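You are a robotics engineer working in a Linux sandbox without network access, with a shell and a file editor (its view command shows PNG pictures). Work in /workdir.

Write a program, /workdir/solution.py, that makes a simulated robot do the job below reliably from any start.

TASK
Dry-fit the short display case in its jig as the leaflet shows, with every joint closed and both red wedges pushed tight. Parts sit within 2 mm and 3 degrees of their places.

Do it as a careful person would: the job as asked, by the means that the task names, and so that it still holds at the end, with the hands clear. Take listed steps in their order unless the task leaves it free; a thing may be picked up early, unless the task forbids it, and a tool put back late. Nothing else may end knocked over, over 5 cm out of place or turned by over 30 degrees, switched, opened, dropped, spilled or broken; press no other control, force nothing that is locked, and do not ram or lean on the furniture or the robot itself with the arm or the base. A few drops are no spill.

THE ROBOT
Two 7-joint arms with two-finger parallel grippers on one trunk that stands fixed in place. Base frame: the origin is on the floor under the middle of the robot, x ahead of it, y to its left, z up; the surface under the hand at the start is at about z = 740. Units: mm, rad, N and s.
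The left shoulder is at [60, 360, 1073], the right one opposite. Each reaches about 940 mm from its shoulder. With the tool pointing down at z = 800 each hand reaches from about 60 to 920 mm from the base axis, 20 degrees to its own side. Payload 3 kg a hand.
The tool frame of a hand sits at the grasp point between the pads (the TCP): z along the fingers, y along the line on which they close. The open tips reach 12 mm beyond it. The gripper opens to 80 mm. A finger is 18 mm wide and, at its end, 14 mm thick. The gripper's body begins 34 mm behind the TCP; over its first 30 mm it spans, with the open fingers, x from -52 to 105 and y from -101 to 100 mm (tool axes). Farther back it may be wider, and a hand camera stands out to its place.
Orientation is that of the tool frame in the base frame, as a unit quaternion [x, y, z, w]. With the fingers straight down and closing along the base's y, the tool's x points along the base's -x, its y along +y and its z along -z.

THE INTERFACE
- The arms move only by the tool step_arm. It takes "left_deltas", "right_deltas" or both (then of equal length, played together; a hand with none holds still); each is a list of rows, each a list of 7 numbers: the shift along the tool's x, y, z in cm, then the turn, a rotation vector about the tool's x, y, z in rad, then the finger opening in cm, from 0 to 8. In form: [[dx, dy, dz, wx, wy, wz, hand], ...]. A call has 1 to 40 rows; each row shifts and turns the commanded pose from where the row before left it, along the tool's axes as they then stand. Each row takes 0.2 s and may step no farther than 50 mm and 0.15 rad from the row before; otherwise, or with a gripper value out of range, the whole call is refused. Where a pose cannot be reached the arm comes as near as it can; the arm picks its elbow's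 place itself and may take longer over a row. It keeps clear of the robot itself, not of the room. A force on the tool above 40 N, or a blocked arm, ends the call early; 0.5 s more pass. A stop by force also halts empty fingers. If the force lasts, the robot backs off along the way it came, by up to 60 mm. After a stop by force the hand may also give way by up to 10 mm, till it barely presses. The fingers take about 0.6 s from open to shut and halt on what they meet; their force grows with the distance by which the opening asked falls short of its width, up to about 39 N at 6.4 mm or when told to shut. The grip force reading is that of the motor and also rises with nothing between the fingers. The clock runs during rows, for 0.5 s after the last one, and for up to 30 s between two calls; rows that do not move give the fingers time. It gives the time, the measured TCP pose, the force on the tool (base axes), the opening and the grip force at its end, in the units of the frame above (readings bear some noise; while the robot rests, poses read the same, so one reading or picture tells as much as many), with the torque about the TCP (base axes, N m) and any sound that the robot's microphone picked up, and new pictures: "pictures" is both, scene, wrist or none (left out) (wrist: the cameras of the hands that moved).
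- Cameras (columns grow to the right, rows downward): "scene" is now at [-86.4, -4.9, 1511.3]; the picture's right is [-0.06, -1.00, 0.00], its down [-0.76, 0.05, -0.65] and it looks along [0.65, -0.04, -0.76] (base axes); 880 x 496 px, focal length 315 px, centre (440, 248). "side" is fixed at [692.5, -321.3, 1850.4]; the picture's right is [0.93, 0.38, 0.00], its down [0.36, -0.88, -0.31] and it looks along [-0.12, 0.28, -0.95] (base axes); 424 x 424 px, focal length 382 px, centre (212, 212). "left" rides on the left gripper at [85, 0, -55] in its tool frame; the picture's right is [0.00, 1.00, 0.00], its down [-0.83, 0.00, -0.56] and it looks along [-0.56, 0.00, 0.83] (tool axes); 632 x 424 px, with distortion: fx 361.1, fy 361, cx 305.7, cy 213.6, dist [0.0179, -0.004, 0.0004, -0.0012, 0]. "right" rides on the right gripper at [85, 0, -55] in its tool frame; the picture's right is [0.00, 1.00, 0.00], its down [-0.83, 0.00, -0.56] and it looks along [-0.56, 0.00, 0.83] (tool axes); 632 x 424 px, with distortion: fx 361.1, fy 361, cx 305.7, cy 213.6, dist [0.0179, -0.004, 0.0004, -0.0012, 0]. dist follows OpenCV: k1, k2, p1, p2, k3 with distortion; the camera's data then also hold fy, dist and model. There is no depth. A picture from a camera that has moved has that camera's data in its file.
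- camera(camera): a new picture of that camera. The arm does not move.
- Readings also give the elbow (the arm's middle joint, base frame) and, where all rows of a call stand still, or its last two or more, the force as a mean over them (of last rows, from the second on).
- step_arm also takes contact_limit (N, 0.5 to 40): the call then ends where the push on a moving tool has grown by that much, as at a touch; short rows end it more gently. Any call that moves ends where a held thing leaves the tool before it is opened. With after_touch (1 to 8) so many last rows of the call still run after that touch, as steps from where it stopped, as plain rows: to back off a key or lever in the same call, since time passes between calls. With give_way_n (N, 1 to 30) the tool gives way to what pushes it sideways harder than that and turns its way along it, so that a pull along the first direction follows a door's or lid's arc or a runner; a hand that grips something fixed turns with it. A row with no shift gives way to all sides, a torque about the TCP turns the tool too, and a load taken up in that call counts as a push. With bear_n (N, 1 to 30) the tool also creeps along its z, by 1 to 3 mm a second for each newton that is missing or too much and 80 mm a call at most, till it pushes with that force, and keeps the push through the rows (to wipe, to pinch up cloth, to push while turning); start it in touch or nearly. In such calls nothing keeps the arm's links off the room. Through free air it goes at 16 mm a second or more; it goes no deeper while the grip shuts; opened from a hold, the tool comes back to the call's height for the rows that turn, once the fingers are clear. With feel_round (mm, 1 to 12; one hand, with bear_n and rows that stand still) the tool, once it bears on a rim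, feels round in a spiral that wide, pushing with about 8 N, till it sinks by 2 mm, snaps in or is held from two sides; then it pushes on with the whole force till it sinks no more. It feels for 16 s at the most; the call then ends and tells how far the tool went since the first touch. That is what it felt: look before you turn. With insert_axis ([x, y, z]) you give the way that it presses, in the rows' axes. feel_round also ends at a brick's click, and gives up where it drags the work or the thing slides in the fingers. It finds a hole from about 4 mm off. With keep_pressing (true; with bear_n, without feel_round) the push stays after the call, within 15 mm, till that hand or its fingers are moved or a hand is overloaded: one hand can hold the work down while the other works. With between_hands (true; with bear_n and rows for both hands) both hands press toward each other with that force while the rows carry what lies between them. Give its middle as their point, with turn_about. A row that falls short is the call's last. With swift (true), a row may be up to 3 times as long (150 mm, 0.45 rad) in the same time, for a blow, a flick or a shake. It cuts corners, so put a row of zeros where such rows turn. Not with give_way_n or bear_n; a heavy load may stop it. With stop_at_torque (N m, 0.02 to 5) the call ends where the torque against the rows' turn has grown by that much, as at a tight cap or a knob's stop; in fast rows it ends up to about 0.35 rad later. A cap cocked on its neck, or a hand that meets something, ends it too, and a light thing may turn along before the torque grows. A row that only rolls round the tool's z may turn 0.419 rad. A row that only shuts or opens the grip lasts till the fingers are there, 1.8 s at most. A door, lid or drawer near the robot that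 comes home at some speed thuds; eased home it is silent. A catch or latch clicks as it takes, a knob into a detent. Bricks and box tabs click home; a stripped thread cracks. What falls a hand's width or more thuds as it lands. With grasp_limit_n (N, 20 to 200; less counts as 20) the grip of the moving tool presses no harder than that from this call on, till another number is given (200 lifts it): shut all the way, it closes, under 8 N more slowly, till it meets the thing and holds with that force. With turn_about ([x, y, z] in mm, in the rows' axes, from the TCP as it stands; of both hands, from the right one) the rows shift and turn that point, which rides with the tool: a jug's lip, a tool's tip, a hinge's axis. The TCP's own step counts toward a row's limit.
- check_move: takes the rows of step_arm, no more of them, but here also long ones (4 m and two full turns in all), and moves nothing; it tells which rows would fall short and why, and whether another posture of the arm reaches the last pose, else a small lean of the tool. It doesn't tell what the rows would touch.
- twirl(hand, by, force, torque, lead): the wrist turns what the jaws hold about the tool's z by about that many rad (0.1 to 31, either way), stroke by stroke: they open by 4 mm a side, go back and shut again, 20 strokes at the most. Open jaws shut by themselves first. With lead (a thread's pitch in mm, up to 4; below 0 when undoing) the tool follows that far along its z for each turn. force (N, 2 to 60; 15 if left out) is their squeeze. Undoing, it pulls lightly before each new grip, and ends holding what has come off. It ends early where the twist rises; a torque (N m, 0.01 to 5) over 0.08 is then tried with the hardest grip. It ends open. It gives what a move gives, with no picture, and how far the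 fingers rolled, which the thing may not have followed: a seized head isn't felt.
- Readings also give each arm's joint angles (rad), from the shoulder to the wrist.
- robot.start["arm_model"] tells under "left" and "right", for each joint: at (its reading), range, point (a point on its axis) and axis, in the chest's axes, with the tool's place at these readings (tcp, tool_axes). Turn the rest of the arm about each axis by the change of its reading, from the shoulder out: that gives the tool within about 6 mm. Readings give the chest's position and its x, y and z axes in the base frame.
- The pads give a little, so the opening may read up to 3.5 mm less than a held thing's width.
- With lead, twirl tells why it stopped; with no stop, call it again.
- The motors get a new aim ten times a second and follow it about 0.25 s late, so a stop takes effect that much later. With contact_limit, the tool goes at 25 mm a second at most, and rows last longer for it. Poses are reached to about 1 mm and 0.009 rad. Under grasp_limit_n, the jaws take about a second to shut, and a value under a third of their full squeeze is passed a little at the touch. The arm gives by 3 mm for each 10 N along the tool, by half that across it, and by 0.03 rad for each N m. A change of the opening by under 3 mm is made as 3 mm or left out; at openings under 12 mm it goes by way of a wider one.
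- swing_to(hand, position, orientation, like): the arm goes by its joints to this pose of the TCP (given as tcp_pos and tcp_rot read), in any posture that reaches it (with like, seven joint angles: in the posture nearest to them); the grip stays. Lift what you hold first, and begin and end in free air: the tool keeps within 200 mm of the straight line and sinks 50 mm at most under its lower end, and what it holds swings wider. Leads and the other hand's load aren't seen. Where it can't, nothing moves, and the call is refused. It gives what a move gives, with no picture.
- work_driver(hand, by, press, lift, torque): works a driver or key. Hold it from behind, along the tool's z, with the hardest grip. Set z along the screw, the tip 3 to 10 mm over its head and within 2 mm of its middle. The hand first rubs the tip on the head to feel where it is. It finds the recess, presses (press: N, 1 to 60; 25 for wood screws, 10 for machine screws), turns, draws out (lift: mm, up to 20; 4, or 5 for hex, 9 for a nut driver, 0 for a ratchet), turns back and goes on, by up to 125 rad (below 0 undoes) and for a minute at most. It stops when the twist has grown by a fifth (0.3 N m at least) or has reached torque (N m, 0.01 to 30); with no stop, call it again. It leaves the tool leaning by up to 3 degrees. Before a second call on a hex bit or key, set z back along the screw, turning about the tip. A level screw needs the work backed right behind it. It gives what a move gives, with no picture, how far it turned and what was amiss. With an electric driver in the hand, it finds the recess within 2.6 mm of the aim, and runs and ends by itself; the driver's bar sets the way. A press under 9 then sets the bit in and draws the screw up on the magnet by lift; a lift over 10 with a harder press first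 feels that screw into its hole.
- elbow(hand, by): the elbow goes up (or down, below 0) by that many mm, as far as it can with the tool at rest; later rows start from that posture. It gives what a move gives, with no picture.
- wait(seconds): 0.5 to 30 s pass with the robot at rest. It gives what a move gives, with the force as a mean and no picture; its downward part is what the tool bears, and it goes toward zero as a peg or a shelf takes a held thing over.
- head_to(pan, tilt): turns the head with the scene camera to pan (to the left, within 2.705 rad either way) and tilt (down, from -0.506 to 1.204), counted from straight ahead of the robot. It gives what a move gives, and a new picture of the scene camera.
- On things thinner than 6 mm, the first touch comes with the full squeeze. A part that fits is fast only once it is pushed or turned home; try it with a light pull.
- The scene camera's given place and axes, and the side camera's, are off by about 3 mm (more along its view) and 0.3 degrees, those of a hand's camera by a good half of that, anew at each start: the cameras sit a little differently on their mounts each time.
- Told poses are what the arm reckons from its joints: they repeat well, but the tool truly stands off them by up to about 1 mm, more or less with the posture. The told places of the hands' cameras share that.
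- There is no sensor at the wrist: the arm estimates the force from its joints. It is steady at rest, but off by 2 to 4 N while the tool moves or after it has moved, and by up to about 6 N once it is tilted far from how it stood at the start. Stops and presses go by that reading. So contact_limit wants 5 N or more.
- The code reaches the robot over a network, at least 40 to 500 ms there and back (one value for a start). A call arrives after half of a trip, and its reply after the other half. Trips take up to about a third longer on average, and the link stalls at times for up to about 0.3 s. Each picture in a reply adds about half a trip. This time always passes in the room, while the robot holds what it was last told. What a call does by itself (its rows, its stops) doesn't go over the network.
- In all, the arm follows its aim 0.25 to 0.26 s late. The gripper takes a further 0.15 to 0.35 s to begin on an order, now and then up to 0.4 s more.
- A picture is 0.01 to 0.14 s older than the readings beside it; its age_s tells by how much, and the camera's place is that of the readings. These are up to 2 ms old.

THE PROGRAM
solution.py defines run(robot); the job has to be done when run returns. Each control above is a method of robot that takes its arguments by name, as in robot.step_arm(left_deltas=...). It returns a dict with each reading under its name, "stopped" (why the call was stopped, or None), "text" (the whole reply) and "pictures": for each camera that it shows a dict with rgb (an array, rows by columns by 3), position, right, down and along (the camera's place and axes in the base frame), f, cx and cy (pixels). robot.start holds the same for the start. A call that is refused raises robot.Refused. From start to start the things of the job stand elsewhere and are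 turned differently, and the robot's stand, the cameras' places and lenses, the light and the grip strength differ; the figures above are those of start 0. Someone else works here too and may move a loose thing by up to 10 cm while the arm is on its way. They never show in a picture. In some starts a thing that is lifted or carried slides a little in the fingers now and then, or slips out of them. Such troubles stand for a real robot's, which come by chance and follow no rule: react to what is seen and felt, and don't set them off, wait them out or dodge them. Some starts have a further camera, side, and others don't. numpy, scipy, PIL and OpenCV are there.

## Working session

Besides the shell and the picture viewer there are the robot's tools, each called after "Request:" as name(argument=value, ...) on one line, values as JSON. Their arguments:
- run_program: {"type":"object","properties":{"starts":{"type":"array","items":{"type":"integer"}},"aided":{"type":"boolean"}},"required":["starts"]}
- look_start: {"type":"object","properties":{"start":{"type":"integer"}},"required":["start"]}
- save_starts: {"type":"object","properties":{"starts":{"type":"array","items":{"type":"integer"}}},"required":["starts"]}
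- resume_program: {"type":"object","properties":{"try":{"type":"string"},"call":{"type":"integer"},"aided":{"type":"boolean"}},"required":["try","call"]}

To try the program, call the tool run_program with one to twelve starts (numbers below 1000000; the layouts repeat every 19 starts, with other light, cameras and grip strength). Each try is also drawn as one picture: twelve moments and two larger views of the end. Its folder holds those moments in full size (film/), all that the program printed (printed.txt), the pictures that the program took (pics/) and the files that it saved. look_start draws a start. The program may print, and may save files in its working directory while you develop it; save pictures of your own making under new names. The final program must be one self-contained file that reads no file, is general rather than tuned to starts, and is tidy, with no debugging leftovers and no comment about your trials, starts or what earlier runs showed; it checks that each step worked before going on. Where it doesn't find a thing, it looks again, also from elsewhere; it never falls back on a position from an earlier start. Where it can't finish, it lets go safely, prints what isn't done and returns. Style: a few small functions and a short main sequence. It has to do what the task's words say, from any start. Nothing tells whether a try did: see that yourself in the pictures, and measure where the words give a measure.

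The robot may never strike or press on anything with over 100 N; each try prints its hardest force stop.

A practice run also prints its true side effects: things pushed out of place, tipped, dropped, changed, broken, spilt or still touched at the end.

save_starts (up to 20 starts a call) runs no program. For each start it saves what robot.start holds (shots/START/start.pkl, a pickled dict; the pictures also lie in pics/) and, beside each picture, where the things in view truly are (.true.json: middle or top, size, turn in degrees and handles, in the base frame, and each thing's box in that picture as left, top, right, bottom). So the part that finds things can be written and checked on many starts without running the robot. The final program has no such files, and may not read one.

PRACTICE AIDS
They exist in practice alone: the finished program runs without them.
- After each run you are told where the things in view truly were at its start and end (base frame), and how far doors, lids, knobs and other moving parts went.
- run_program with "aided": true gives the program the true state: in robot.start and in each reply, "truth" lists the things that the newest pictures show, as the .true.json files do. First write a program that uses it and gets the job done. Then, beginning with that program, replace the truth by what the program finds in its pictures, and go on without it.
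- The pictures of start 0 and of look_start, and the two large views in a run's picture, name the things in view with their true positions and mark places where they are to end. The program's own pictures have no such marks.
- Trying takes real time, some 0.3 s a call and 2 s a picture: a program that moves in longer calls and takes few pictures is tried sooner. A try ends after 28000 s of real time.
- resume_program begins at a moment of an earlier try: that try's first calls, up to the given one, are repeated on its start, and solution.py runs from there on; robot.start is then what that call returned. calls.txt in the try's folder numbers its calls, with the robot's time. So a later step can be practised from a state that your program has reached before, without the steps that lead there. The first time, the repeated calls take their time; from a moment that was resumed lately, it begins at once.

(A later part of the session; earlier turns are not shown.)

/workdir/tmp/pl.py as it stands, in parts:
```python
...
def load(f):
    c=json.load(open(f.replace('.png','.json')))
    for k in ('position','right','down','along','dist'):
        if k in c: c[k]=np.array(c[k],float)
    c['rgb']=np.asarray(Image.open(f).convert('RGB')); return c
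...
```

```bash
cd /workdir; cat src/f_bench.py
```

```text
# ---------------------------------------------------------------- the bench

CLEAR = TABLE + 76
CRUISE = 865.0


class Bench:
    """The two hands and all that is known of the things on the table."""

    def __init__(self, robot):
        self.hands = [Hand(robot, "left"), Hand(robot, "right")]
        self.busy = list(self.hands)
        self.jig = self.leaflet = None
        self.parts, self.racks = [], []
        self.outlooks = cycle([(0, 0, 0), (30, -50, -40), (-30, 40, -40)])

    def bodies(self):
        return [self.jig, self.leaflet] + self.parts

    def obstacles(self):
        return self.bodies() + self.racks

    def loose(self, kind):
        return [part for part in self.parts if part.kind == kind and not part.fitted]

    def fitted(self, *kinds):
        """The parts that are in the jig, in the order in which they came."""
        return [part for part in self.parts if part.fitted and part.kind in (kinds or GRIPS)]

    def at(self, *place, **turn):
        """A pose given in the jig's frame."""
        return self.jig.pose @ pose(*place, **turn)

    def in_jig(self, part):
        return inv(self.jig.pose) @ part.pose

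    def place(self, part):
        return self.in_jig(part)[:2, 3]

    def frame_to_come(self):
        return [Body("side", self.at(72, 0, 0, -QUARTER), True), Body("end", self.at(0, 152), True),
                Body("end", self.at(0, -152), True)]

    def area(self):
        """The outline of the bench top round the jig."""
        return np.float32(apply(self.jig.pose, box(-175, 420, -590, 590, 0, 0))[:4, :2])

    def travel(self, hand, goal):
        """Bring the tool to a pose over the tops of the things, with the other hand out of the way."""
        for other in self.busy:
            if other is not hand:
                other.go(*self.way(other, tool_pose(380, other.side * 520, 1080)), step=48)
        self.busy = [hand]
        hand.go(*self.way(hand, goal))

    def way(self, hand, goal):
        """Poses that lead up, back from the leaflet, across and down again."""
        start, level, swing = inv(hand.drift) @ hand.aim, CRUISE, 150
        for part in self.parts:
            if part.hand is hand:
                level = CLEAR + max(inv(part.pose)[2, 3], TIP)
                swing = max(swing, abs(inv(part.pose)[0, 3]) + part.shape.high[0] + 15)
        high = [hand.drawn_in(raised(at, max(level - at[2, 3], 0))) for at in (start, goal)]
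        if self.leaflet is None or norm(to_twist(inv(start) @ goal) * [1, 1, 0, 300, 300, 300]) < 60:
            return [*high, goal]
        limit = self.leaflet.pose[0, 3] - swing
        back = [pose(min(limit + max(at[2, 3] - CRUISE, 0) / 2 - at[0, 3], 0)) @ at for at in high]
        return [high[0], *back, high[1], goal]

    def photograph(self, hand, poses):
        views = []
        hand.drift, hand.opening = np.eye(4), 80.0
        for at in poses:
            self.travel(hand, hand.drawn_in(at))
            views.append(hand.look())
        return views

    def scan(self):
        """Pictures of the whole table, each time from other places."""
        views, shift = [], pose(*next(self.outlooks))
        for hand, lanes in zip(self.hands, ((100, 350, 600), (20, -190, -420))):
            taken = self.photograph(hand, [shift @ tool_pose(480, y, 1060, 0, 0.35) for y in lanes[::-1]]
                                    + [shift @ tool_pose(680, y, 1060, 0, 0.1) for y in lanes])
            hand.mount.grey = np.median(np.concatenate([view.image[view.free][::7] for view in taken]), 0)
            views += taken
        return views

    def find_jig(self, views):
        """Find the jig and the leaflet, and set the cameras right on the jig; gives the views taken for it."""
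        found = find(views, "jig", 1, [])
        if not found:
            raise Trouble("the jig was not found")
        self.jig, close = found[0], []
        self.leaflet = find_leaflet(views, self.jig)
        for hand in self.hands[::-1]:
            close += self.photograph(hand, [self.jig.pose @ tool_pose(*place) for place in (
                (-10, 0, 210, -hand.side * QUARTER, 0.35), (-70, 0, 150, 0, 0), (-10, 0, 210, 0, 0.55))])
        calibrate(views + close, self.jig)
        return close

    def survey(self, close=()):
        """Find all the parts that are not in the jig yet."""
        views = self.scan() + list(close)
        if self.jig is None:
            views += self.find_jig(views)
        self.parts = self.fitted()
        for kind in GRIPS:
            missing = LOOKS[kind].count - len(self.fitted(kind))
            self.parts += find(views, kind, missing, self.bodies()) if missing else []
        log("found", [(p.kind, round(float(p.score), 2), show(p.pose)) for p in self.parts if not p.fitted and (p.score < 0.8 or abs(p.pose[2, 3] - TABLE - LOOKS[p.kind].feet[0]) > 2)], len(self.parts))
        self.racks = self.racks or [Body(part.kind + " rack", part.pose) for kind in REVERSIBLE for part in self.loose(kind)]

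    def anchor(self, hand, parts=()):
        """Look at the jig to take out the arm's drift and to measure these parts in it; gives the view."""
        view = hand.look()
        self.measure([view], parts)
        hand.drift = view.told @ inv(view.pose)
        log("anchor", tw(inv(view.told) @ view.pose))
        return view

    def measure(self, views, parts):
        slack = {**{part: spread(3, 0.5, 0.005, 0.02) for part in parts},
                 **{view: spread(0.5, 0.5, 0.0008, 0.0008) for view in views}}
        fit(views, [self.jig] + self.fitted(), self.bodies(), slack, (7, 5, 4, 3, 2, 2))
        for part in parts:
            if part.kind in ("board", "wedge") and len(parts) == 1:
                was, results = part.pose, []
                for shift in (0, -4, 4, -8, 8):
                    part.pose = was @ pose(shift)
                    fit(views, [part], self.bodies(), {part: slack[part]}, (6, 4, 2))
                    results.append(((matches(views, part, self.bodies()) - 0.5).sum() - 0.3 * abs(shift), part.pose))
                part.pose = max(results, key=lambda result: result[0])[1]
        for part in parts: log("  measured", part.kind, show(self.in_jig(part)), round(support(matches(views, part, self.bodies())), 2))

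    def inspect(self, hand, parts):
        """Measure where these fitted parts are now."""
        y = np.mean([self.place(part)[1] for part in parts]).clip(-100, 100)
        self.measure(self.photograph(hand, [self.jig.pose @ tool_pose(10, y + shift, 200, 0, 0.45)
                                            for shift in (-55, 55)]), parts)


# ---------------------------------------------------------------- handling parts

def sight(bench, grasp):
    """Look at a loose part from above its grasp; gives the tool's pose for that grasp."""
    part, was = grasp.part, grasp.part.pose
    views = bench.photograph(grasp.hand, [raised(was @ grasp.way.pick @ pose(20), 105)])
    score = support(refit(views, part, [body for body in bench.bodies() if body is not part]))
    log("sight", describe(grasp), show(part.pose), round(score, 2), "moved", tw(inv(was) @ part.pose))
    if score < 0.6:
        raise Trouble(f"the {part.kind} is no longer where it was")
    return part.pose @ grasp.way.pick


def pick(bench, grasp):
    """Grip a part and lift it."""
    hand, part, at = grasp.hand, grasp.part, sight(bench, grasp)
    hand.opening = grasp.way.opening
    hand.go(hand.drawn_in(raised(at, 90)), raised(at, 60), step=10)
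    if not hand.move(at, step=5, rest=1, contact_limit=8):
        raise Trouble(f"the fingers met something on their way to the {part.kind}")
    hand.grip(0)
    log("  gripped", hand.width, hand.force, tw(inv(at) @ hand.told))
    if not hand.holding(GRIPS[part.kind].width):
        hand.grip(grasp.way.opening)
        raise Trouble(f"the {part.kind} was not between the fingers")
    missed = from_twist(to_twist(inv(hand.told) @ at) * [1, 0, 1, 0, 1, 0])
    part.hand, part.stood, part.pose = hand, part.pose, missed @ inv(grasp.way.hold)
    hand.go(raised(at, 25), step=8)


def held_at(part):
    return part.hand.where() @ part.pose


def carry(bench, part, goal):
    """Bring a held part over a pose."""
    bench.travel(part.hand, raised(goal, CLEAR - goal[2, 3]) @ inv(part.pose))


def gauge(view, part):
    """Measure how a part sits in the hand; where it is not found as it was, it has slid."""
    was = part.pose
    kept = [pose(0, y) for y in (-1.2, 0, 1.2)], [0.6, 1, 0.5, 0.005, 0.003, 0.006]
    slid = [pose(x, 0, z, pitch=pitch) for x, z, pitch in product((-4, 0, 4), (0, 4), (-0.06, 0, 0.06))], [4, 1, 4, 0.005, 0.06, 0.006]
    for starts, slack in (kept, slid):
        results = []
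        for start in starts:
            part.pose = start @ was
            fit([view], [part], [part], {part: np.array(slack)}, (8, 6, 5, 4, 3, 2, 2))
            results.append((support(matches([view], part, [part])), part.pose))
        score, part.pose = max(results, key=lambda result: result[0])
        log("  gauge", round(score, 2), tw(part.pose @ inv(was)), show(part.pose))
        if score > 0.75:
            return
    part.pose = was


def lead(part, *goals, **options):
    """Move a held part through these poses; gives how far it ends from the last, in the base's axes."""
    ok = part.hand.move(*[goal @ inv(part.pose) for goal in goals], rest=1, **options)
    log("  lead", ok, (held_at(part) - goals[-1])[:3, 3], tw(inv(goals[-1]) @ held_at(part)).split(" ", 3)[3], part.hand.force)
    return (held_at(part) - goals[-1])[:3, 3]


def steer(part, goals, axes):
    return part.hand.steer([goal @ inv(part.pose) for goal in goals], axes)


def set_down(part, at):
    """Lower a held part till it stands at this pose, and correct its height in the hand by that touch."""
    lead(part, raised(at, 4), step=5, contact_limit=8)
    high = lead(part, raised(at, -2.5), step=1.5, contact_limit=12)[2] - 2.5
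    if abs(high) > 3:
        raise Trouble(f"the {part.kind} did not come down where it should")
    part.pose = inv(part.hand.where()) @ raised(held_at(part), -high)


def let_go(bench, part, fitted=True):
    hand = part.hand
    part.pose, part.hand, part.fitted = held_at(part), None, fitted
    bench.parts.append(bench.parts.pop(bench.parts.index(part)))
    hand.grip(release(part.kind))
    hand.go(raised(hand.where(), 35), step=10)
    return hand


def put_aside(bench, part, at):
    carry(bench, part, at)
    set_down(part, at)
    let_go(bench, part, False)


def first_side(bench, goal):
    """Of the two sides, the one to take first so that the other can still be had later."""
    def dearness(order):
        first, second = order
        later = [body for body in bench.obstacles() if body is not first and body.kind != "end"] + bench.frame_to_come()
        return (price(plan(bench.hands, [first], holds("side"), goal, bench.obstacles()))
                + 1.5 * price(plan(bench.hands, [second], holds("side"), bench.at(-97, 0, 0, QUARTER), later)))

    return min(permutations(bench.loose("side")), key=dearness)[0]


def wanted(bench, kind, goal):
    """The loose parts of a kind that should be taken first."""
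    parts = bench.loose(kind)
    if not parts:
        raise Trouble(f"no {kind} was found")
    strays = [part for part in parts if part.pose[2, 3] > TABLE + LOOKS[kind].feet[0] + 3
              or gap(part.shape, part.pose, [bench.jig]) < 3]
    if strays and plan(bench.hands, strays, holds(kind), None, bench.obstacles()):
        return strays
    return [first_side(bench, goal)] if kind == "side" and len(parts) == 2 else parts


def fetch(bench, kind, goal):
    """Pick up a loose part that can be brought to this pose, and hold it over that."""
    for moves_left in (3, 2, 1, 0):
        parts = wanted(bench, kind, goal)
        grasp = plan(bench.hands, parts, holds(kind), goal, bench.obstacles())
        if price(grasp) < DEAR or not moves_left:
            break
        move = rearrangement(bench.hands, parts, goal, bench.obstacles() + bench.frame_to_come(), bench.area())
        if price(move) >= price(grasp):
            break
        log("relocate", describe(move), "to", show(move.goal))
        pick(bench, move)
        put_aside(bench, move.part, move.goal)
    if grasp is None:
        raise Trouble(f"no {kind} can be gripped")
    pick(bench, grasp)
    carry(bench, grasp.part, goal)
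    gauge(bench.anchor(grasp.hand), grasp.part)
    return grasp.part


def push(bench, part, touch, axis, target, force, opening=0.0):
    """Push a part in the jig along an axis, till it is at the target or resists with this force; tells which.

    The touch is the tool's pose as it meets the part, counted from the part's place in the jig's axes.
    """
    def tool(along):
        return bench.at(*np.where(np.arange(2) == axis, along, place)) @ touch

    place, flat = bench.place(part), [part] * (part.kind in ("board", "wedge"))
    hand = min(bench.hands, key=lambda hand: strain(hand, tool(target), 10) + 30 * (hand not in bench.busy))
    hand.opening = opening
    bench.travel(hand, raised(tool(place[axis] - 3.5), 75))
    bench.anchor(hand, flat)
    place = bench.place(part)
    start = tool(place[axis] - 3.5)
    hand.go(raised(start, 55 - touch[2, 3] / 2))
    if not hand.move(start, step=5, rest=1, contact_limit=8):
        raise Trouble(f"the fingers met something beside the {part.kind}")
    slowly = target - 4 - force / 1.2
    free = slowly < place[axis] or hand.move(tool(slowly), step=3.5, contact_limit=8)
    free = hand.move(tool(target), step=1, rest=1, contact_limit=force) and free
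    reached = (inv(bench.jig.pose) @ hand.where() @ inv(touch))[axis, 3]
    log("  push", part.kind, axis, free, round(place[axis], 2), "->", round(reached, 2), "of", round(target, 2), hand.force, hand.name)
    hand.go(tool(reached - 4), raised(tool(reached - 4), 75), step=12)
    if flat:
        part.pose = tool(max(reached, place[axis])) @ inv(tool(place[axis])) @ part.pose
        bench.anchor(hand, flat)
    return not free or target - reached > force / 8


def free_hands(bench):
    """Stand what a hand still holds on a free place, and lift the hands."""
    for part in [part for part in bench.parts if part.hand]:
        hand, others = part.hand, [body for body in bench.obstacles() if body is not part]
        if hand.holding(GRIPS[part.kind].width):
            for at in spots(part.shape, part.stood, others + bench.frame_to_come(), bench.area()):
                if strain(hand, at @ inv(part.pose), 20) < np.inf and can_put(part, inv(part.pose), at, others):
                    put_aside(bench, part, at)
                    break
        part.hand = None
    for hand in bench.busy:
        hand.go(raised(hand.where(), max(CRUISE - hand.where()[2, 3], 0)), step=15)


def recover(bench):
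    """Free the hands and look for the loose parts anew, closely where one has been lost."""
    lost = [(part.hand, held_at(part)[:2, 3]) for part in bench.parts
            if part.hand and not part.hand.holding(GRIPS[part.kind].width)]
    free_hands(bench)
    close = [view for hand, (x, y) in lost for view in bench.photograph(
        hand, [tool_pose(min(x, bench.leaflet.pose[0, 3] - 90) + dx, y + dy, 920, 0, pitch)
               for dx, dy, pitch in ((-40, 0, 0.1), (20, 70, 0.45), (20, -70, 0.45))])]
    bench.survey(close)
```

```bash
cd /workdir; cat src/g_steps.py src/x_dev.py
```

```text
# ---------------------------------------------------------------- the leaflet's steps

SIDEWAYS, FREELY = np.array([0, 1, 0]), np.zeros(3)
FORWARD, LEFTWARD = 0, 1
WEDGE_BLOCKS = 110, -90


def far_side(bench):
    start = bench.at(69.5, -3, 0, -QUARTER)
    part = fetch(bench, "side", start)
    set_down(part, start)
    steer(part, [bench.at(x, -1.2, -0.3, -QUARTER) for x in (71, 74)], SIDEWAYS)
    bench.inspect(let_go(bench, part), [part])


def slide_in(bench, part, x, ys, yaw, axes):
    """Slide a held part forward into its joints, which end at x; ys are the lines to try."""
    for y in ys:
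        steer(part, [bench.at(x - back, y, -0.8, yaw) for back in (26, 22, 18)], axes)
        if lead(part, bench.at(x - 12, y, -0.8, yaw), step=1, contact_limit=12)[0] > -2:
            if lead(part, bench.at(x + 2, y, -0.8, yaw), step=1.5, contact_limit=20)[0] > -3.5:
                return
    lead(part, bench.at(x - 26, ys[0], 0, yaw), step=2, contact_limit=20)
    raise Trouble(f"the {part.kind} does not go into its joint")


def left_end(bench):
    start = bench.at(-27, 150.5, 0)
    part = fetch(bench, "end", start)
    set_down(part, start)
    slide_in(bench, part, 0.5, (153.3, 152.6, 153.8), 0, FREELY)
    let_go(bench, part)


def close_corner(bench):
    push(bench, bench.fitted("side")[0], tool_pose(-4.6, -174.5, 28), LEFTWARD, 6.5, 12)
    bench.inspect(bench.busy[0], bench.fitted())


def board_line(bench, number):
    return bench.place(bench.fitted("side")[0])[1] + 119.5 - 47.8 * number


def lay_board(bench):
    """The first board is laid a finger's room from the end, the others beside the one before."""
    number = len(bench.fitted("board"))
    y = board_line(bench, number)
    start = bench.at(-22, y - (1.5 if number else 33), 6)
    part = fetch(bench, "board", start)
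    set_down(part, start)
    if number:
        steer(part, [bench.at(x, y, 5.7) for x in (-21.5, -21)], SIDEWAYS)
    let_go(bench, part)


def seat_board(bench):
    part, line = bench.fitted("board")[-1], board_line(bench, len(bench.fitted("board")) - 1)
    log("  line", round(line, 2))
    for _ in range(5):
        x, y = bench.place(part)
        if y < line - 1:
            push(bench, part, tool_pose(0, -38, 20.6), LEFTWARD, line + 0.8, 6)
        elif x < -0.3:
            push(bench, part, tool_pose(-78.6, -4, 20.6), FORWARD, 3.5, 8)
        else:
            return
    raise Trouble("a board does not go into the groove")


def right_end(bench):
    y = bench.place(bench.fitted("side")[0])[1] - 153.2
    start = bench.at(-27, y - 1, 0, np.pi)
    part = fetch(bench, "end", start)
    set_down(part, start)
    slide_in(bench, part, 0.5, y + np.array([0, 0.7, -0.7]), np.pi, SIDEWAYS)
    bench.inspect(let_go(bench, part), bench.fitted("end", "side"))


def near_side(bench):
    tips = [apply(bench.in_jig(end), np.array([[-72, 0, 0], [72, 0, 0]])) for end in bench.fitted("end")]
    y = np.mean([tip[tip[:, 0].argmin(), 1] for tip in tips])
    start = bench.at(-97, y, 0, QUARTER)
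    part = fetch(bench, "side", start)
    set_down(part, start)
    slide_in(bench, part, -71.5, y + np.array([0, 0.7, -0.7]), QUARTER, SIDEWAYS)
    let_go(bench, part)


def close_ends(bench):
    push(bench, bench.fitted("end")[1], tool_pose(0, 32, 29), LEFTWARD, -143, 20, 80.0)
    bench.inspect(bench.busy[0], bench.fitted("end", "side"))


def wedge_line(bench):
    return bench.place(bench.fitted("side")[1])[0] - 28.9


def lay_wedge(bench):
    """The first wedge is laid between the blocks, a finger's room from the case; the second beyond the case's end."""
    start = bench.at(*((wedge_line(bench) - 1.5, -176) if bench.fitted("wedge") else (-136, 20)), 0, -QUARTER)
    part = fetch(bench, "wedge", start)
    set_down(part, start)
    let_go(bench, part)


def drive_wedge(bench, number=-1):
    part, block = bench.fitted("wedge")[number], WEDGE_BLOCKS[:len(bench.fitted("wedge"))][number]
    if bench.place(part)[0] < wedge_line(bench) - 5:
        push(bench, part, tool_pose(-24.6, 0, 24, -0.137), FORWARD, wedge_line(bench) + 1, 6)
    resisted = push(bench, part, tool_pose(2.5, -54, 22), LEFTWARD, block + 16, 20)
    if not resisted or bench.place(part)[1] < block + 3:
        raise Trouble("a wedge is not tight")


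def divider(bench):
    slot = HOUSINGS[len(bench.fitted("divider"))]
    far, near = [apply(side.pose, np.array([side.pose[1, 0] * -slot, -4.8, 52])) for side in bench.fitted("side")]
    rim = pose(*(far + near)[:2] / 2, bench.jig.pose[2, 3] + 52, np.arctan2(*(far - near)[1::-1]))
    home = raised(rim, -40)

    def tilted(angle, y, z):
        return rim @ pose(0, y, z, roll=-angle) @ pose(0, -2.87)

    part = fetch(bench, "divider", home)
    part.hand.go(raised(tilted(0.2, 0, 0), 10) @ inv(part.pose), step=10)
    lead(part, tilted(0.2, 0, -3), step=2, contact_limit=15)
    lead(part, tilted(0.2, 3.6, -4.5), step=1.5, contact_limit=20)
    lead(part, tilted(0.1, 3.4, -6), tilted(0, 3, -8), step=1.5, contact_limit=20)
    lead(part, raised(home, 4), step=4, contact_limit=15)
    lead(part, raised(home, -3), step=1.5, contact_limit=15)
    let_go(bench, part)


def check(bench):
    bench.inspect(bench.busy[0], bench.fitted("side", "end", "wedge"))


def rest(bench):
    for _ in range(5):
        bench.busy[0].robot.wait(seconds=30)


def finish(bench):
    bench.inspect(bench.busy[0], bench.fitted("side", "end", "wedge", "divider"))


def again(bench):
    drive_wedge(bench, 0)
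    drive_wedge(bench, 1)


STEPS = ([Bench.survey, far_side, left_end, close_corner] + [lay_board, seat_board] * 6
         + [right_end, near_side, close_ends] + [lay_wedge, drive_wedge] * 2 + [check, rest, check] + [divider] * 7 + [finish, again, check])

import os, pickle, time
np.set_printoptions(precision=2, suppress=True, linewidth=170)
def show(p): return f'({p[0,3]:.2f},{p[1,3]:.2f},{p[2,3]:.2f} yaw {np.degrees(yaw_of(p)):.2f} tilt {np.degrees(p[2,0]):.2f},{np.degrees(p[2,1]):.2f})'
def tw(m): return '[' + ' '.join(f'{v:.2f}' for v in to_twist(m) * [1, 1, 1, 57.3, 57.3, 57.3]) + ']'
CALLS = [0]
def log(*a):
    with open('log.txt', 'a') as f: print(f'c{CALLS[0]}', *a, file=f)

def describe(g):
    h = inv(GRIPS[g.part.kind].line) @ g.way.hold; r = to_twist(g.way.pick @ inv(g.way.hold))[3:] * 57.3 * (g.part.kind not in REVERSIBLE)
    return f'{g.part.kind} {g.hand.name} {g.cost:.0f} (x{h[0,3]:.0f} z{h[2,3]:.0f} p{np.degrees(np.arcsin(min(1, np.hypot(h[0,2], h[1,2])))):.0f} t{r[0]:.0f} w{r[2]:.0f} yaw {np.degrees(yaw_of(g.part.pose @ g.way.pick)):.0f})'

class Counting:
    def __init__(self, robot): self._r = robot; self.start = robot.start
    def __getattr__(self, name):
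        def call(**k):
            CALLS[0] += 1
            return getattr(self._r, name)(**k)
        return call

LOOKS_TAKEN = []
_look = Hand.look
def look(self):
    view = _look(self)
    LOOKS_TAKEN.append(dict(call=CALLS[0], hand=self.name, place=self.told[:3, 3].copy(), opening=self.width, pose=view.pose.copy(),
                            bodies=[(b.kind, b.pose, b.fitted, b.hand and b.hand.name) for b in BENCH[0].bodies() if b], mount=(self.mount.told, self.mount.pose, self.mount.grey)))
    pickle.dump(LOOKS_TAKEN, open('looks.pkl', 'wb'))
    return view
Hand.look = look
BENCH = [None]

def dump(bench, k):
    state = dict(calls=CALLS[0], step=k, jig=bench.jig.pose, leaflet=bench.leaflet.pose, busy=[h.name for h in bench.busy],
                 parts=[(p.kind, p.pose, p.fitted) for p in bench.parts], racks=[(p.kind, p.pose) for p in bench.racks],
                 hands=[dict(aim=h.aim, told=h.told, drift=h.drift, opening=h.opening, width=h.width, mt=h.mount.told, mp=h.mount.pose, grey=h.mount.grey) for h in bench.hands])
    pickle.dump(state, open(f'state{k}.pkl', 'wb'))
    log(f'== state {k} saved')

def restore(robot, file):
    state = pickle.load(open(file, 'rb'))
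    robot.start = pickle.load(open('/workdir/shots/0/start.pkl', 'rb'))
    bench = Bench(robot)
    bench.jig, bench.leaflet = Body('jig', state['jig']), Body('leaflet', state['leaflet'])
    for kind, at, fitted in state['parts']:
        bench.parts.append(Body(kind, at)); bench.parts[-1].fitted = fitted
    bench.racks = [Body(*r) for r in state['racks']]
    bench.busy = [h for h in bench.hands if h.name in state['busy']]
    for h, s in zip(bench.hands, state['hands']):
        h.aim, h.told, h.drift, h.opening, h.width = s['aim'], s['told'], s['drift'], s['opening'], s['width']
        h.mount.told, h.mount.pose, h.mount.grey = s['mt'], s['mp'], s['grey']
    CALLS[0] = state['calls']
    return bench, state['step']

def run(robot):
    robot = Counting(robot)
    bench, first = restore(robot, RESUME) if RESUME else (Bench(robot), 0)
    BENCH[0] = bench
    for k, step in list(enumerate(STEPS))[first:LAST]:
        t = time.time()
        log('==', k, step.__name__)
        for attempt in range(4):
            try:
                if attempt: recover(bench)
                step(bench)
                break
            except Trouble as trouble:
                held = [(p.kind, show(held_at(p)), 'stood', show(p.stood), p.hand.width) for p in bench.parts if p.hand]
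                log('TROUBLE', trouble, held); print('TROUBLE', k, step.__name__, trouble)
        else:
            return
        log('took', round(time.time() - t), 's real, t =', max(h.reply['t'] for h in bench.hands))
        dump(bench, k + 1)
```

```bash
cd /workdir; ls runs | tail -30; for s in 0 7 9; do echo "#### $s"; awk '/== [0-9]+ (lay_wedge|drive_wedge|check|rest|finish|again)/{p=1} /== [0-9]+ divider/{p=0} p' runs/020_start$s/log.txt | grep -E "==.[0-9]|measured (wedge|side)|push|TROUBLE" | cut -c1-130; done
```

```text
012_start0
013_start0
014_start0
014_start19
015_start0
016_start0
017_start0
018_start0
019_start0
019_start10
019_start11
019_start13
019_start17
019_start18
019_start2
019_start4
019_start7
019_start8
020_start0
020_start1
020_start10
020_start17
020_start2
020_start3
020_start4
020_start5
020_start6
020_start7
020_start8
020_start9
#### 0
c310 == 19 lay_wedge
c317 TROUBLE the wedge was not between the fingers []
c356 == 20 drive_wedge
c358   measured wedge (-135.45,21.10,-0.72 yaw -90.03 tilt -0.01,0.21) 0.94
c362   push wedge 0 True -135.45 -> -100.39 of -99.99 [-1.1  0.5 -0.9] right
c364   measured wedge (-100.83,18.99,-0.80 yaw -89.95 tilt 0.01,0.38) 0.97
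c366   measured wedge (-100.63,19.21,-0.84 yaw -90.03 tilt 0.14,0.47) 0.97
c370   push wedge 1 False 19.21 -> 115.93 of 126 [ 0.2 -4.5  0.4] right
c372   measured wedge (-100.30,115.57,-0.99 yaw -89.93 tilt 0.21,0.48) 1.0
c372 == 21 lay_wedge
c384 == 22 drive_wedge
c386   measured wedge (-102.59,-176.98,-0.49 yaw -92.91 tilt 0.47,-0.14) 0.93
c390   push wedge 1 False -176.98 -> -82.77 of -74 [-0.4 -4.1  0.4] right
c392   measured wedge (-102.33,-83.34,-0.49 yaw -93.80 tilt 0.42,-0.11) 0.42
c392 == 23 check
c396   measured side (72.70,0.60,-0.34 yaw -89.98 tilt -0.04,0.26) 0.89
c396   measured side (-71.45,0.59,-0.11 yaw 90.03 tilt -0.15,0.06) 0.94
c396   measured wedge (-100.52,115.45,-0.96 yaw -89.94 tilt 0.21,0.48) 0.97
c396   measured wedge (-100.66,-83.29,-0.56 yaw -91.22 tilt 0.36,-0.14) 0.86
c396 == 24 rest
c401 == 25 check
c405   measured side (72.75,0.68,-0.32 yaw -89.98 tilt -0.03,0.30) 0.88
c405   measured side (-71.39,0.65,-0.07 yaw 90.03 tilt -0.13,0.01) 0.94
c405   measured wedge (-100.52,115.52,-0.96 yaw -89.97 tilt 0.23,0.47) 0.97
c405   measured wedge (-100.43,-83.17,-0.56 yaw -90.11 tilt 0.30,-0.14) 1.0
c517 == 33 finish
c521   measured side (72.65,0.65,-0.32 yaw -90.01 tilt -0.03,0.25) 0.76
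c521   measured side (-71.39,0.42,0.17 yaw 90.00 tilt -0.05,0.02) 0.9
c521   measured wedge (-100.57,114.44,-0.93 yaw -90.01 tilt 0.22,0.47) 0.97
c521   measured wedge (-100.65,-85.48,-0.55 yaw -89.99 tilt 0.25,-0.12) 1.0
c521 == 34 again
c523   measured wedge (-100.01,114.46,-0.75 yaw -89.96 tilt 0.29,0.55) 0.95
c526   push wedge 1 False 114.46 -> 115.85 of 126 [-1.  -3.4  0.4] right
c528   measured wedge (-100.08,115.55,-0.59 yaw -89.96 tilt 0.31,0.60) 0.97
c530   measured wedge (-100.46,-85.49,-0.33 yaw -90.15 tilt 0.29,0.02) 0.95
c533   push wedge 1 False -85.49 -> -83.05 of -74 [-2.  -2.7  0.9] right
c535   measured wedge (-100.30,-83.36,-0.23 yaw -90.13 tilt 0.33,0.13) 0.95
c535 == 35 check
c539   measured side (72.74,0.66,-0.28 yaw -90.02 tilt 0.01,0.26) 0.81
c539   measured side (-71.27,0.40,0.34 yaw 90.01 tilt 0.01,-0.09) 0.86
c539   measured wedge (-100.35,115.50,-0.65 yaw -89.97 tilt 0.31,0.59) 0.96
c539   measured wedge (-100.26,-83.31,-0.33 yaw -89.99 tilt 0.26,0.15) 1.0
#### 7
c351 == 19 lay_wedge
c364 == 20 drive_wedge
c366   measured wedge (-136.29,20.58,-0.75 yaw -89.70 tilt -0.23,-0.01) 0.94
c370   push wedge 0 True -136.29 -> -100.47 of -99.96 [-4.   0.9  0.1] right
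c372   measured wedge (-100.29,17.81,-1.03 yaw -89.90 tilt -0.22,0.07) 1.0
c374   measured wedge (-100.46,17.82,-1.06 yaw -89.94 tilt -0.19,0.16) 0.91
c378   push wedge 1 False 17.82 -> 115.34 of 126 [-1.8 -1.8  2.3] right
c380   measured wedge (-100.19,115.79,-1.13 yaw -89.92 tilt -0.15,0.21) 0.92
c380 == 21 lay_wedge
c392 == 22 drive_wedge
c394   measured wedge (-101.85,-175.70,-0.77 yaw -90.21 tilt 0.10,0.25) 0.96
c398   push wedge 1 False -175.7 -> -82.76 of -74 [-3.8 -5.2  0.1] right
c400   measured wedge (-100.27,-83.23,-0.89 yaw -90.09 tilt 0.17,0.31) 0.95
c400 == 23 check
c404   measured side (72.71,0.82,-0.26 yaw -89.96 tilt -0.04,0.31) 0.85
c404   measured side (-71.43,0.87,-0.15 yaw 90.02 tilt 0.05,0.06) 0.92
c404   measured wedge (-100.63,115.83,-1.15 yaw -90.02 tilt -0.09,0.21) 0.97
c404   measured wedge (-100.33,-83.09,-0.91 yaw -89.97 tilt 0.13,0.32) 1.0
c404 == 24 rest
c409 == 25 check
c413   measured side (72.77,0.88,-0.36 yaw -89.96 tilt -0.01,0.36) 0.86
c413   measured side (-71.42,0.90,-0.10 yaw 90.02 tilt 0.04,0.04) 0.93
c413   measured wedge (-100.63,115.77,-1.12 yaw -90.04 tilt -0.07,0.21) 0.93
c413   measured wedge (-100.37,-83.18,-0.94 yaw -89.92 tilt 0.10,0.32) 1.0
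c527 == 33 finish
c531   measured side (72.88,0.83,-0.54 yaw -90.00 tilt 0.02,0.38) 0.79
c531   measured side (-71.41,0.64,-0.04 yaw 90.01 tilt 0.04,0.11) 0.87
c531   measured wedge (-100.67,114.71,-1.10 yaw -90.11 tilt -0.04,0.20) 0.91
c531   measured wedge (-100.49,-85.34,-0.86 yaw -90.00 tilt 0.06,0.33) 1.0
c531 == 34 again
c533   measured wedge (-100.23,114.40,-0.70 yaw -89.84 tilt -0.04,0.37) 0.89
c536   push wedge 1 False 114.4 -> 115.75 of 126 [-2.1 -3.9  4.2] right
c538   measured wedge (-100.21,115.42,-0.47 yaw -89.92 tilt 0.01,0.53) 0.89
c540   measured wedge (-100.22,-85.28,-0.47 yaw -90.04 tilt 0.04,0.49) 0.98
c543   push wedge 1 False -85.28 -> -83.06 of -74 [-3.3 -4.5  2. ] right
c545   measured wedge (-100.07,-83.50,-0.28 yaw -89.99 tilt 0.12,0.68) 0.98
c545 == 35 check
c549   measured side (72.94,0.81,-0.66 yaw -90.01 tilt 0.06,0.40) 0.8
c549   measured side (-71.35,0.72,0.09 yaw 90.01 tilt 0.05,0.02) 0.86
c549   measured wedge (-100.33,115.37,-0.51 yaw -90.03 tilt 0.05,0.53) 0.86
c549   measured wedge (-100.08,-83.40,-0.37 yaw -89.96 tilt 0.07,0.68) 1.0
#### 9
c406 == 19 lay_wedge
c413 TROUBLE a part slipped out of the right hand [('wedge', '(617.00,-142.09,816.12 yaw -90.20 tilt 0.12,-0.01)', 'stood', '(716.
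c458 == 20 drive_wedge
c460   measured wedge (-136.13,20.47,-0.45 yaw -89.90 tilt 0.01,0.26) 0.97
c464   push wedge 0 True -136.13 -> -100.3 of -99.81 [-2.5  1.3 -0.1] right
c466   measured wedge (-100.39,17.89,-0.65 yaw -89.82 tilt 0.05,0.34) 1.0
c468   measured wedge (-100.38,17.77,-0.29 yaw -89.99 tilt 0.05,0.49) 0.93
c472   push wedge 1 False 17.77 -> 116.27 of 126 [-1.  -2.8  0.1] right
c474   measured wedge (-100.23,115.27,-0.23 yaw -90.03 tilt 0.09,0.62) 0.98
c474 == 21 lay_wedge
c484 TROUBLE the wedge did not come down where it should [('wedge', '(537.38,-164.83,773.20 yaw -89.87 tilt 0.08,-0.16)', 'stood',
c487 TROUBLE the wedge did not come down where it should [('wedge', '(727.80,-257.39,759.82 yaw -156.40 tilt 0.02,-0.22)', 'stood'
c490 TROUBLE the wedge did not come down where it should [('wedge', '(729.18,-257.49,757.31 yaw -156.53 tilt -0.03,0.03)', 'stood'
c534 == 22 drive_wedge
c536   measured wedge (-102.37,-176.67,-0.37 yaw -90.28 tilt 0.02,0.08) 0.95
c540   push wedge 1 True -176.67 -> -81.6 of -74 [ -4.  -17.2   3.2] right
c542   measured wedge (-100.40,-83.52,-0.39 yaw -90.05 tilt 0.08,0.20) 0.97
c542 == 23 check
c546   measured side (72.64,0.50,-0.07 yaw -90.00 tilt -0.02,0.25) 0.93
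c546   measured side (-71.50,0.53,0.20 yaw 90.00 tilt -0.01,0.13) 0.96
c546   measured wedge (-100.37,115.08,-0.32 yaw -89.97 tilt 0.09,0.62) 0.97
c546   measured wedge (-100.39,-83.24,-0.42 yaw -90.04 tilt 0.04,0.21) 1.0
c546 == 24 rest
c551 == 25 check
c555   measured side (72.64,0.52,-0.07 yaw -90.00 tilt -0.01,0.24) 0.89
c555   measured side (-71.34,0.57,0.26 yaw 90.01 tilt -0.04,-0.06) 0.97
c555   measured wedge (-100.40,115.19,-0.42 yaw -90.01 tilt 0.09,0.62) 0.99
c555   measured wedge (-100.32,-83.17,-0.40 yaw -90.07 tilt 0.01,0.23) 1.0
c667 == 33 finish
c671   measured side (72.69,0.61,-0.01 yaw -89.99 tilt -0.04,0.25) 0.88
c671   measured side (-71.51,0.59,0.31 yaw 90.00 tilt -0.07,0.07) 0.88
c671   measured wedge (-100.47,114.14,-0.41 yaw -89.98 tilt 0.08,0.62) 1.0
c671   measured wedge (-100.55,-85.59,-0.31 yaw -90.10 tilt -0.02,0.24) 1.0
c671 == 34 again
c673   measured wedge (-100.24,114.05,-0.23 yaw -89.97 tilt 0.07,0.68) 0.95
c676   push wedge 1 False 114.05 -> 116.11 of 126 [-0.9 -3.3  0.2] right
c678   measured wedge (-100.18,115.27,-0.21 yaw -89.90 tilt 0.09,0.71) 0.98
c680   measured wedge (-100.44,-85.90,0.05 yaw -89.97 tilt -0.08,0.42) 0.95
c683   push wedge 1 True -85.9 -> -81.58 of -74 [ -3.4 -18.    4.1] right
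c685   measured wedge (-100.21,-83.15,0.09 yaw -90.01 tilt -0.10,0.58) 0.95
c685 == 35 check
c689   measured side (72.64,0.60,-0.01 yaw -89.98 tilt -0.08,0.23) 0.88
c689   measured side (-71.47,0.49,0.45 yaw 90.01 tilt -0.05,0.05) 0.96
c689   measured wedge (-100.35,115.24,-0.24 yaw -89.97 tilt 0.09,0.71) 0.99
c689   measured wedge (-100.14,-82.89,0.03 yaw -90.06 tilt -0.14,0.59) 1.0
```

```bash
cd /workdir; cat tmp/t10.py; cat tmp/dev.py; cat tmp/t11.py; awk '/== 26 divider/{p=1} /== 29 divider/{p=0} p' runs/020_start0/log.txt | cut -c1-170; python - <<'E'
import json,glob
f=sorted(glob.glob('/workdir/shots/0/pics/*scene*.true.json'))
print(f)
d=json.load(open(f[0]))
print(type(d), d if len(str(d))<1500 else str(d)[:1500])
E
```

```text
exec(open('/workdir/tmp/dev.py').read())
run=sys.argv[1]; L=looks(run)
import re
T={int(m[0]):float(m[1]) for m in re.findall(r'^\s*(\d+)\D.*?t\s*=?\s*([\d.]+)',open(f'runs/{run}/calls.txt').read(),re.M)}
for c in L:
    if c<int(sys.argv[2]): continue
    v,B=seen(run,c); J=B[0]; ws=[b for b in B if b.kind=='wedge' and b.fitted]
    if norm((inv(J.pose)@v.pose)[:2,3])>260: continue
    use=[J]+[b for b in B if b.fitted and b.kind in('side','end','wedge')]
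    fit([v],use,B,{v:spread(.5,.5,.0008,.0008),**{b:spread(3,.2,.002,.01) for b in use[1:]}},(7,5,4,3,2,2))
    print(c,T.get(c),[(b.kind[0],*np.round((inv(J.pose)@b.pose)[:2,3],2).tolist(),len(matches([v],b,B))) for b in use[1:] if b.kind!='end'])
import sys,json,glob,pickle,time,numpy as np,cv2
from PIL import Image
np.set_printoptions(precision=2,suppress=True,linewidth=170)
import os
for f in ('a_shapes','b_vision','c_find','d_hand','e_plan'):
    if os.path.exists(f'/workdir/src/{f}.py'): exec(compile(open(f'/workdir/src/{f}.py').read(),f,'exec'))
def loadpic(f):
    c=json.load(open(f.replace('.png','.json')))
    for k in ('position','right','down','along','dist'):
        if k in c: c[k]=np.array(c[k],float)
    c['rgb']=np.asarray(Image.open(f).convert('RGB')); return c
KIND={'grooved cherry side':('side',0),'cherry end piece':('end',-90),'red wedge':('wedge',0),'walnut back board':('board',90),'short maple divider':('divider',90)}
def truth(s):
    T=json.load(open(f'/workdir/shots/{s%19}/pics/000_scene.true.json'))['things']
    return [Body(KIND[t['name']][0],pose(*t['centre'][:2],t['foot_top_z'][0],np.radians(t['yaw']+KIND[t['name']][1]))) for t in T]
OFF={'left':np.array([.1,.6,-.65]),'right':np.array([0,1.05,.6])}
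def oldview(f,m,opening):
    c=loadpic(f); n=m.told.copy(); n[:3,3]=85,0,-55
    return View(c,m,opening,(camera_pose(c)@inv(n))[:3,3]-OFF['left' if 'left' in f else 'right'])
def loadviews(run,s,n=9):
    d=pickle.load(open(f'/workdir/shots/{s}/start.pkl','rb')); out={}
    for h in('left','right'):
        T=from_twist(np.r_[d[h+'_tcp_pos'],Rotation.from_quat(d[h+'_tcp_rot']).as_rotvec()])
        m=Mount(inv(T)@camera_pose(d['pictures'][h]))
        out[h]=[oldview(f,m,80.1) for f in sorted(glob.glob(f'{run}/pics/*_{h}.png'))[1:1+n]]
    return out
def draw(view,bodies,sc=2,gamma=.75):
    im=cv2.resize(((view.image.clip(0,255)/255)**gamma*255).astype('uint8'),None,fx=sc,fy=sc,interpolation=cv2.INTER_CUBIC)
    for b in bodies:
        seen=view.visible(b,bodies)
        for p in view.project(apply(view.placed(b),b.shape.points[seen])): cv2.circle(im,tuple(int(v) for v in ((p+.5)*sc-.5).round()),1 if sc>=2 else 0,(0,255,255),-1)
    return im[::-1,::-1]
def sheet(ims,cols,out='/workdir/tmp/a.png'):
    ims=list(ims)
    while len(ims)%cols: ims.append(np.zeros_like(ims[0]))
    Image.fromarray(np.vstack([np.hstack(ims[i:i+cols]) for i in range(0,len(ims),cols)])).save(out)
STARTS=[1,2,3,5,6,7,9,12,14,15,16,17]
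def survey_views(s,n=6):
    V=loadviews(f'/workdir/runs/006_start{s}',s,n)
    for h in V: V[h][0].mount.grey=np.median(np.concatenate([v.image[v.free][::7] for v in V[h][:6]]),0)
    return V
def show(p): return f'({p[0,3]:.2f},{p[1,3]:.2f},{p[2,3]:.2f} yaw {np.degrees(yaw_of(p)):.2f} tilt {np.degrees(p[2,0]):.2f},{np.degrees(p[2,1]):.2f})'
def state(run,k):
    S=pickle.load(open(f'/workdir/runs/{run}/state{k}.pkl','rb')); M={}
    for n,h in zip(('left','right'),S['hands']):
        M[n]=Mount(h['mt']); M[n].pose=h['mp']; M[n].grey=h['grey']
    B=[Body('jig',S['jig']),Body('leaflet',S['leaflet'])]
    for kind,at,f in S['parts']: B.append(Body(kind,at)); B[-1].fitted=f
    return M,B
def pics(run): return sorted(f for f in glob.glob(f'/workdir/runs/{run}/pics/*.png') if 'left' in f or 'right' in f)
def viewof(f,M,opening=80): return oldview(f,M['left' if 'left' in f else 'right'],opening)
def tw(m): return '[' + ' '.join(f'{v:.2f}' for v in to_twist(m) * [1, 1, 1, 57.3, 57.3, 57.3]) + ']'
def log(*a): print(*a)

def looks(run):
    L=pickle.load(open(f'/workdir/runs/{run}/looks.pkl','rb')); P=pics(run)[-len(L):]
    return {l['call']:(l,p) for l,p in zip(L,P)}
def seen(run,call):
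    l,p=looks(run)[call]; m=Mount(l['mount'][0]); m.pose,m.grey=l['mount'][1:]
    v=View(loadpic(p),m,l['opening'],l['place']); v.pose=l['pose']; B=[]
    for kind,at,f,h in l['bodies']:
        b=Body(kind,at); b.fitted=f; b.hand=h; B.append(b)
    return v,B
exec(open('/workdir/tmp/dev.py').read())
ims=[]
for a in sys.argv[1:]:
    run,c=a.split(':'); v,B=seen(run,int(c)); ims.append(draw(v,[b for b in B if b.fitted or b.hand] if '+' not in os.environ.get('M','') else B,1 if len(sys.argv)>5 else 1.4))
sheet(ims,2 if len(ims)<=4 else 3)
c405 == 26 divider
c407 sight divider right 4 (x0 z34 p0 t0 w0 yaw -9) (520.36,-304.22,749.04 yaw -8.79 tilt 0.03,-0.03) 1.0 moved [-0.14 -0.04 0.14 -0.02 -0.01 -0.03]
c410   gripped 5.0 [-0.2  0.9  0.4] [0.32 0.46 -0.36 0.22 0.24 0.04]
c413 anchor [0.27 -0.15 0.05 -0.00 -0.01 -0.03]
c413   gauge 1.0 [0.05 0.24 0.01 0.14 0.00 0.13] (-0.41,0.16,34.38 yaw 0.13 tilt -0.24,0.14)
c415   lead True [0.03 0.35 1.64] 0.31 -0.02 -0.16] [-1.8  0.3  4.5]
c416   lead True [-0.37 -1.39  0.27] 0.08 -0.02 -0.16] [-2.1 -3.9  2.6]
c417   lead True [ 0.34 -0.12  0.41] -0.13 -0.02 -0.18] [-1.1 -1.2  1.4]
c418   lead True [-0.33 -0.55  0.61] -0.25 0.10 -0.18] [-0.3 -2.5  2.1]
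c419   lead True [0.44 0.01 2.51] -0.13 -0.02 -0.18] [ 0.3 -2.   4.4]
c421 took 37 s real, t = 1037.5
c421 == state 27 saved
c421 == 27 divider
c423 sight divider right 4 (x0 z34 p0 t0 w0 yaw -9) (515.81,-333.86,749.13 yaw -8.73 tilt 0.03,-0.03) 1.0 moved [-0.16 -0.01 0.19 -0.00 -0.01 -0.03]
c426   gripped 5.3 [-1.9  0.7  1. ] [-0.26 0.28 0.53 -0.16 -0.07 -0.13]
c429 anchor [0.54 0.09 0.07 -0.01 0.00 -0.03]
c429   gauge 1.0 [-0.03 0.54 -0.07 0.14 0.00 0.03] (0.28,0.46,33.40 yaw 0.03 tilt 0.08,0.14)
c431   lead True [0.65 0.55 2.24] 0.08 -0.04 -0.09] [-2.4 -0.3  6.3]
c432   lead True [ 0.22 -1.18 -1.13] -0.15 0.18 0.05] [-1.3 -1.3  2. ]
c433   lead True [ 0.22  0.34 -0.84] -0.13 -0.15 0.04] [-1.  -0.1  1.5]
c434   lead True [-0.08  0.07 -0.84] -0.13 -0.15 0.04] [-1.7  1.9  0.1]
c435   lead True [0.35 0.24 2.56] -0.01 -0.04 0.04] [-3.9 -2.   7.1]
c437 took 38 s real, t = 1070.0
c437 == state 28 saved
c437 == 28 divider
c439 sight divider right 4 (x0 z34 p0 t0 w0 yaw -9) (511.23,-363.67,748.91 yaw -8.79 tilt 0.02,-0.06) 1.0 moved [-0.12 -0.21 0.20 -0.00 -0.01 -0.12]
c442   gripped 5.0 [0.1 0.3 0.5] [-0.43 -0.30 -0.59 -0.05 0.13 0.27]
c445 anchor [0.25 0.02 0.11 -0.01 0.01 -0.04]
c445   gauge 0.99 [-0.16 0.53 -0.14 0.23 0.02 -0.04] (0.21,0.39,34.45 yaw -0.04 tilt -0.11,0.23)
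c447   lead True [0.35 0.34 1.6 ] -0.12 -0.00 0.13] [-0.4 -0.7  3.9]
c448   lead True [ 0.08 -1.32 -0.38] -0.24 0.11 0.15] [-0.4 -2.8 -0.5]
c449   lead True [ 0.04  0.37 -0.02] -0.10 0.02 0.12] [-0.5 -0.8  0.3]
c450   lead True [ 0.04  0.2  -0.22] -0.10 0.02 0.12] [-0.5  0.9  0.9]
c451   lead True [0.04 0.1  2.48] -0.10 0.02 0.12] [-1.2 -0.3  5.6]
c453 took 38 s real, t = 1103.2
c453 == state 29 saved
['/workdir/shots/0/pics/000_scene.true.json']
<class 'dict'> {'time_s': 0.0, 'things': [{'name': 'grooved cherry side', 'centre': [683.0, 10.0, 766.0], 'size': [320.0, 16.0, 52.0], 'yaw': -90.0, 'tilt': 0, 'foot_top_z': [740.0, 792.0], 'box': [374, 213, 470, 231]}, {'name': 'grooved cherry side', 'centre': [730.0, 99.0, 766.0], 'size': [320.0, 16.0, 52.0], 'yaw': 91.0, 'tilt': 0, 'foot_top_z': [740.0, 792.0], 'box': [348, 205, 443, 223]}, {'name': 'cherry end piece', 'centre': [494.0, 235.0, 766.0], 'size': [16.0, 160.0, 52.0], 'yaw': 88.0, 'tilt': 0, 'foot_top_z': [740.0, 792.0], 'box': [338, 245, 356, 299]}, {'name': 'red wedge', 'centre': [684.0, -254.0, 752.0], 'size': [80.0, 42.0, 24.0], 'yaw': 79.0, 'tilt': 0, 'foot_top_z': [740.0, 764.0], 'box': [487, 214, 512, 229]}, {'name': 'cherry end piece', 'centre': [521.0, -242.0, 766.0], 'size': [16.0, 160.0, 52.0], 'yaw': -95.0, 'tilt': 0, 'foot_top_z': [740.0, 792.0], 'box': [500, 231, 514, 282]}, {'name': 'red wedge', 'centre': [743.0, -370.0, 752.0], 'size': [80.0, 42.0, 24.0], 'yaw': 157.0, 'tilt': 0, 'foot_top_z': [740.0, 764.0], 'box': [520, 199, 537, 220]}, {'name': 'walnut back board', 'centre': [552.0, 496.0, 759.0], 'size': [48.0, 139.0, 6.0], 'yaw': -98.0, 'tilt': 0, 'foot_top_z': [756.0, 761.0], 'box': [246, 244, 281, 281]}, {'name': 'walnut back board', 'centre': [541.0, 419.0, 759.0], 'size': [48.0, 139.0, 6.0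], 'yaw': -98.0, 'tilt': 0, 'foot_top_z': [756.0, 761.0], 'box': [272, 245, 305, 282]}, {'name': 'walnut back board', 'centre': [530.0, 342.0, 759.0], 'size': [48.0,
```

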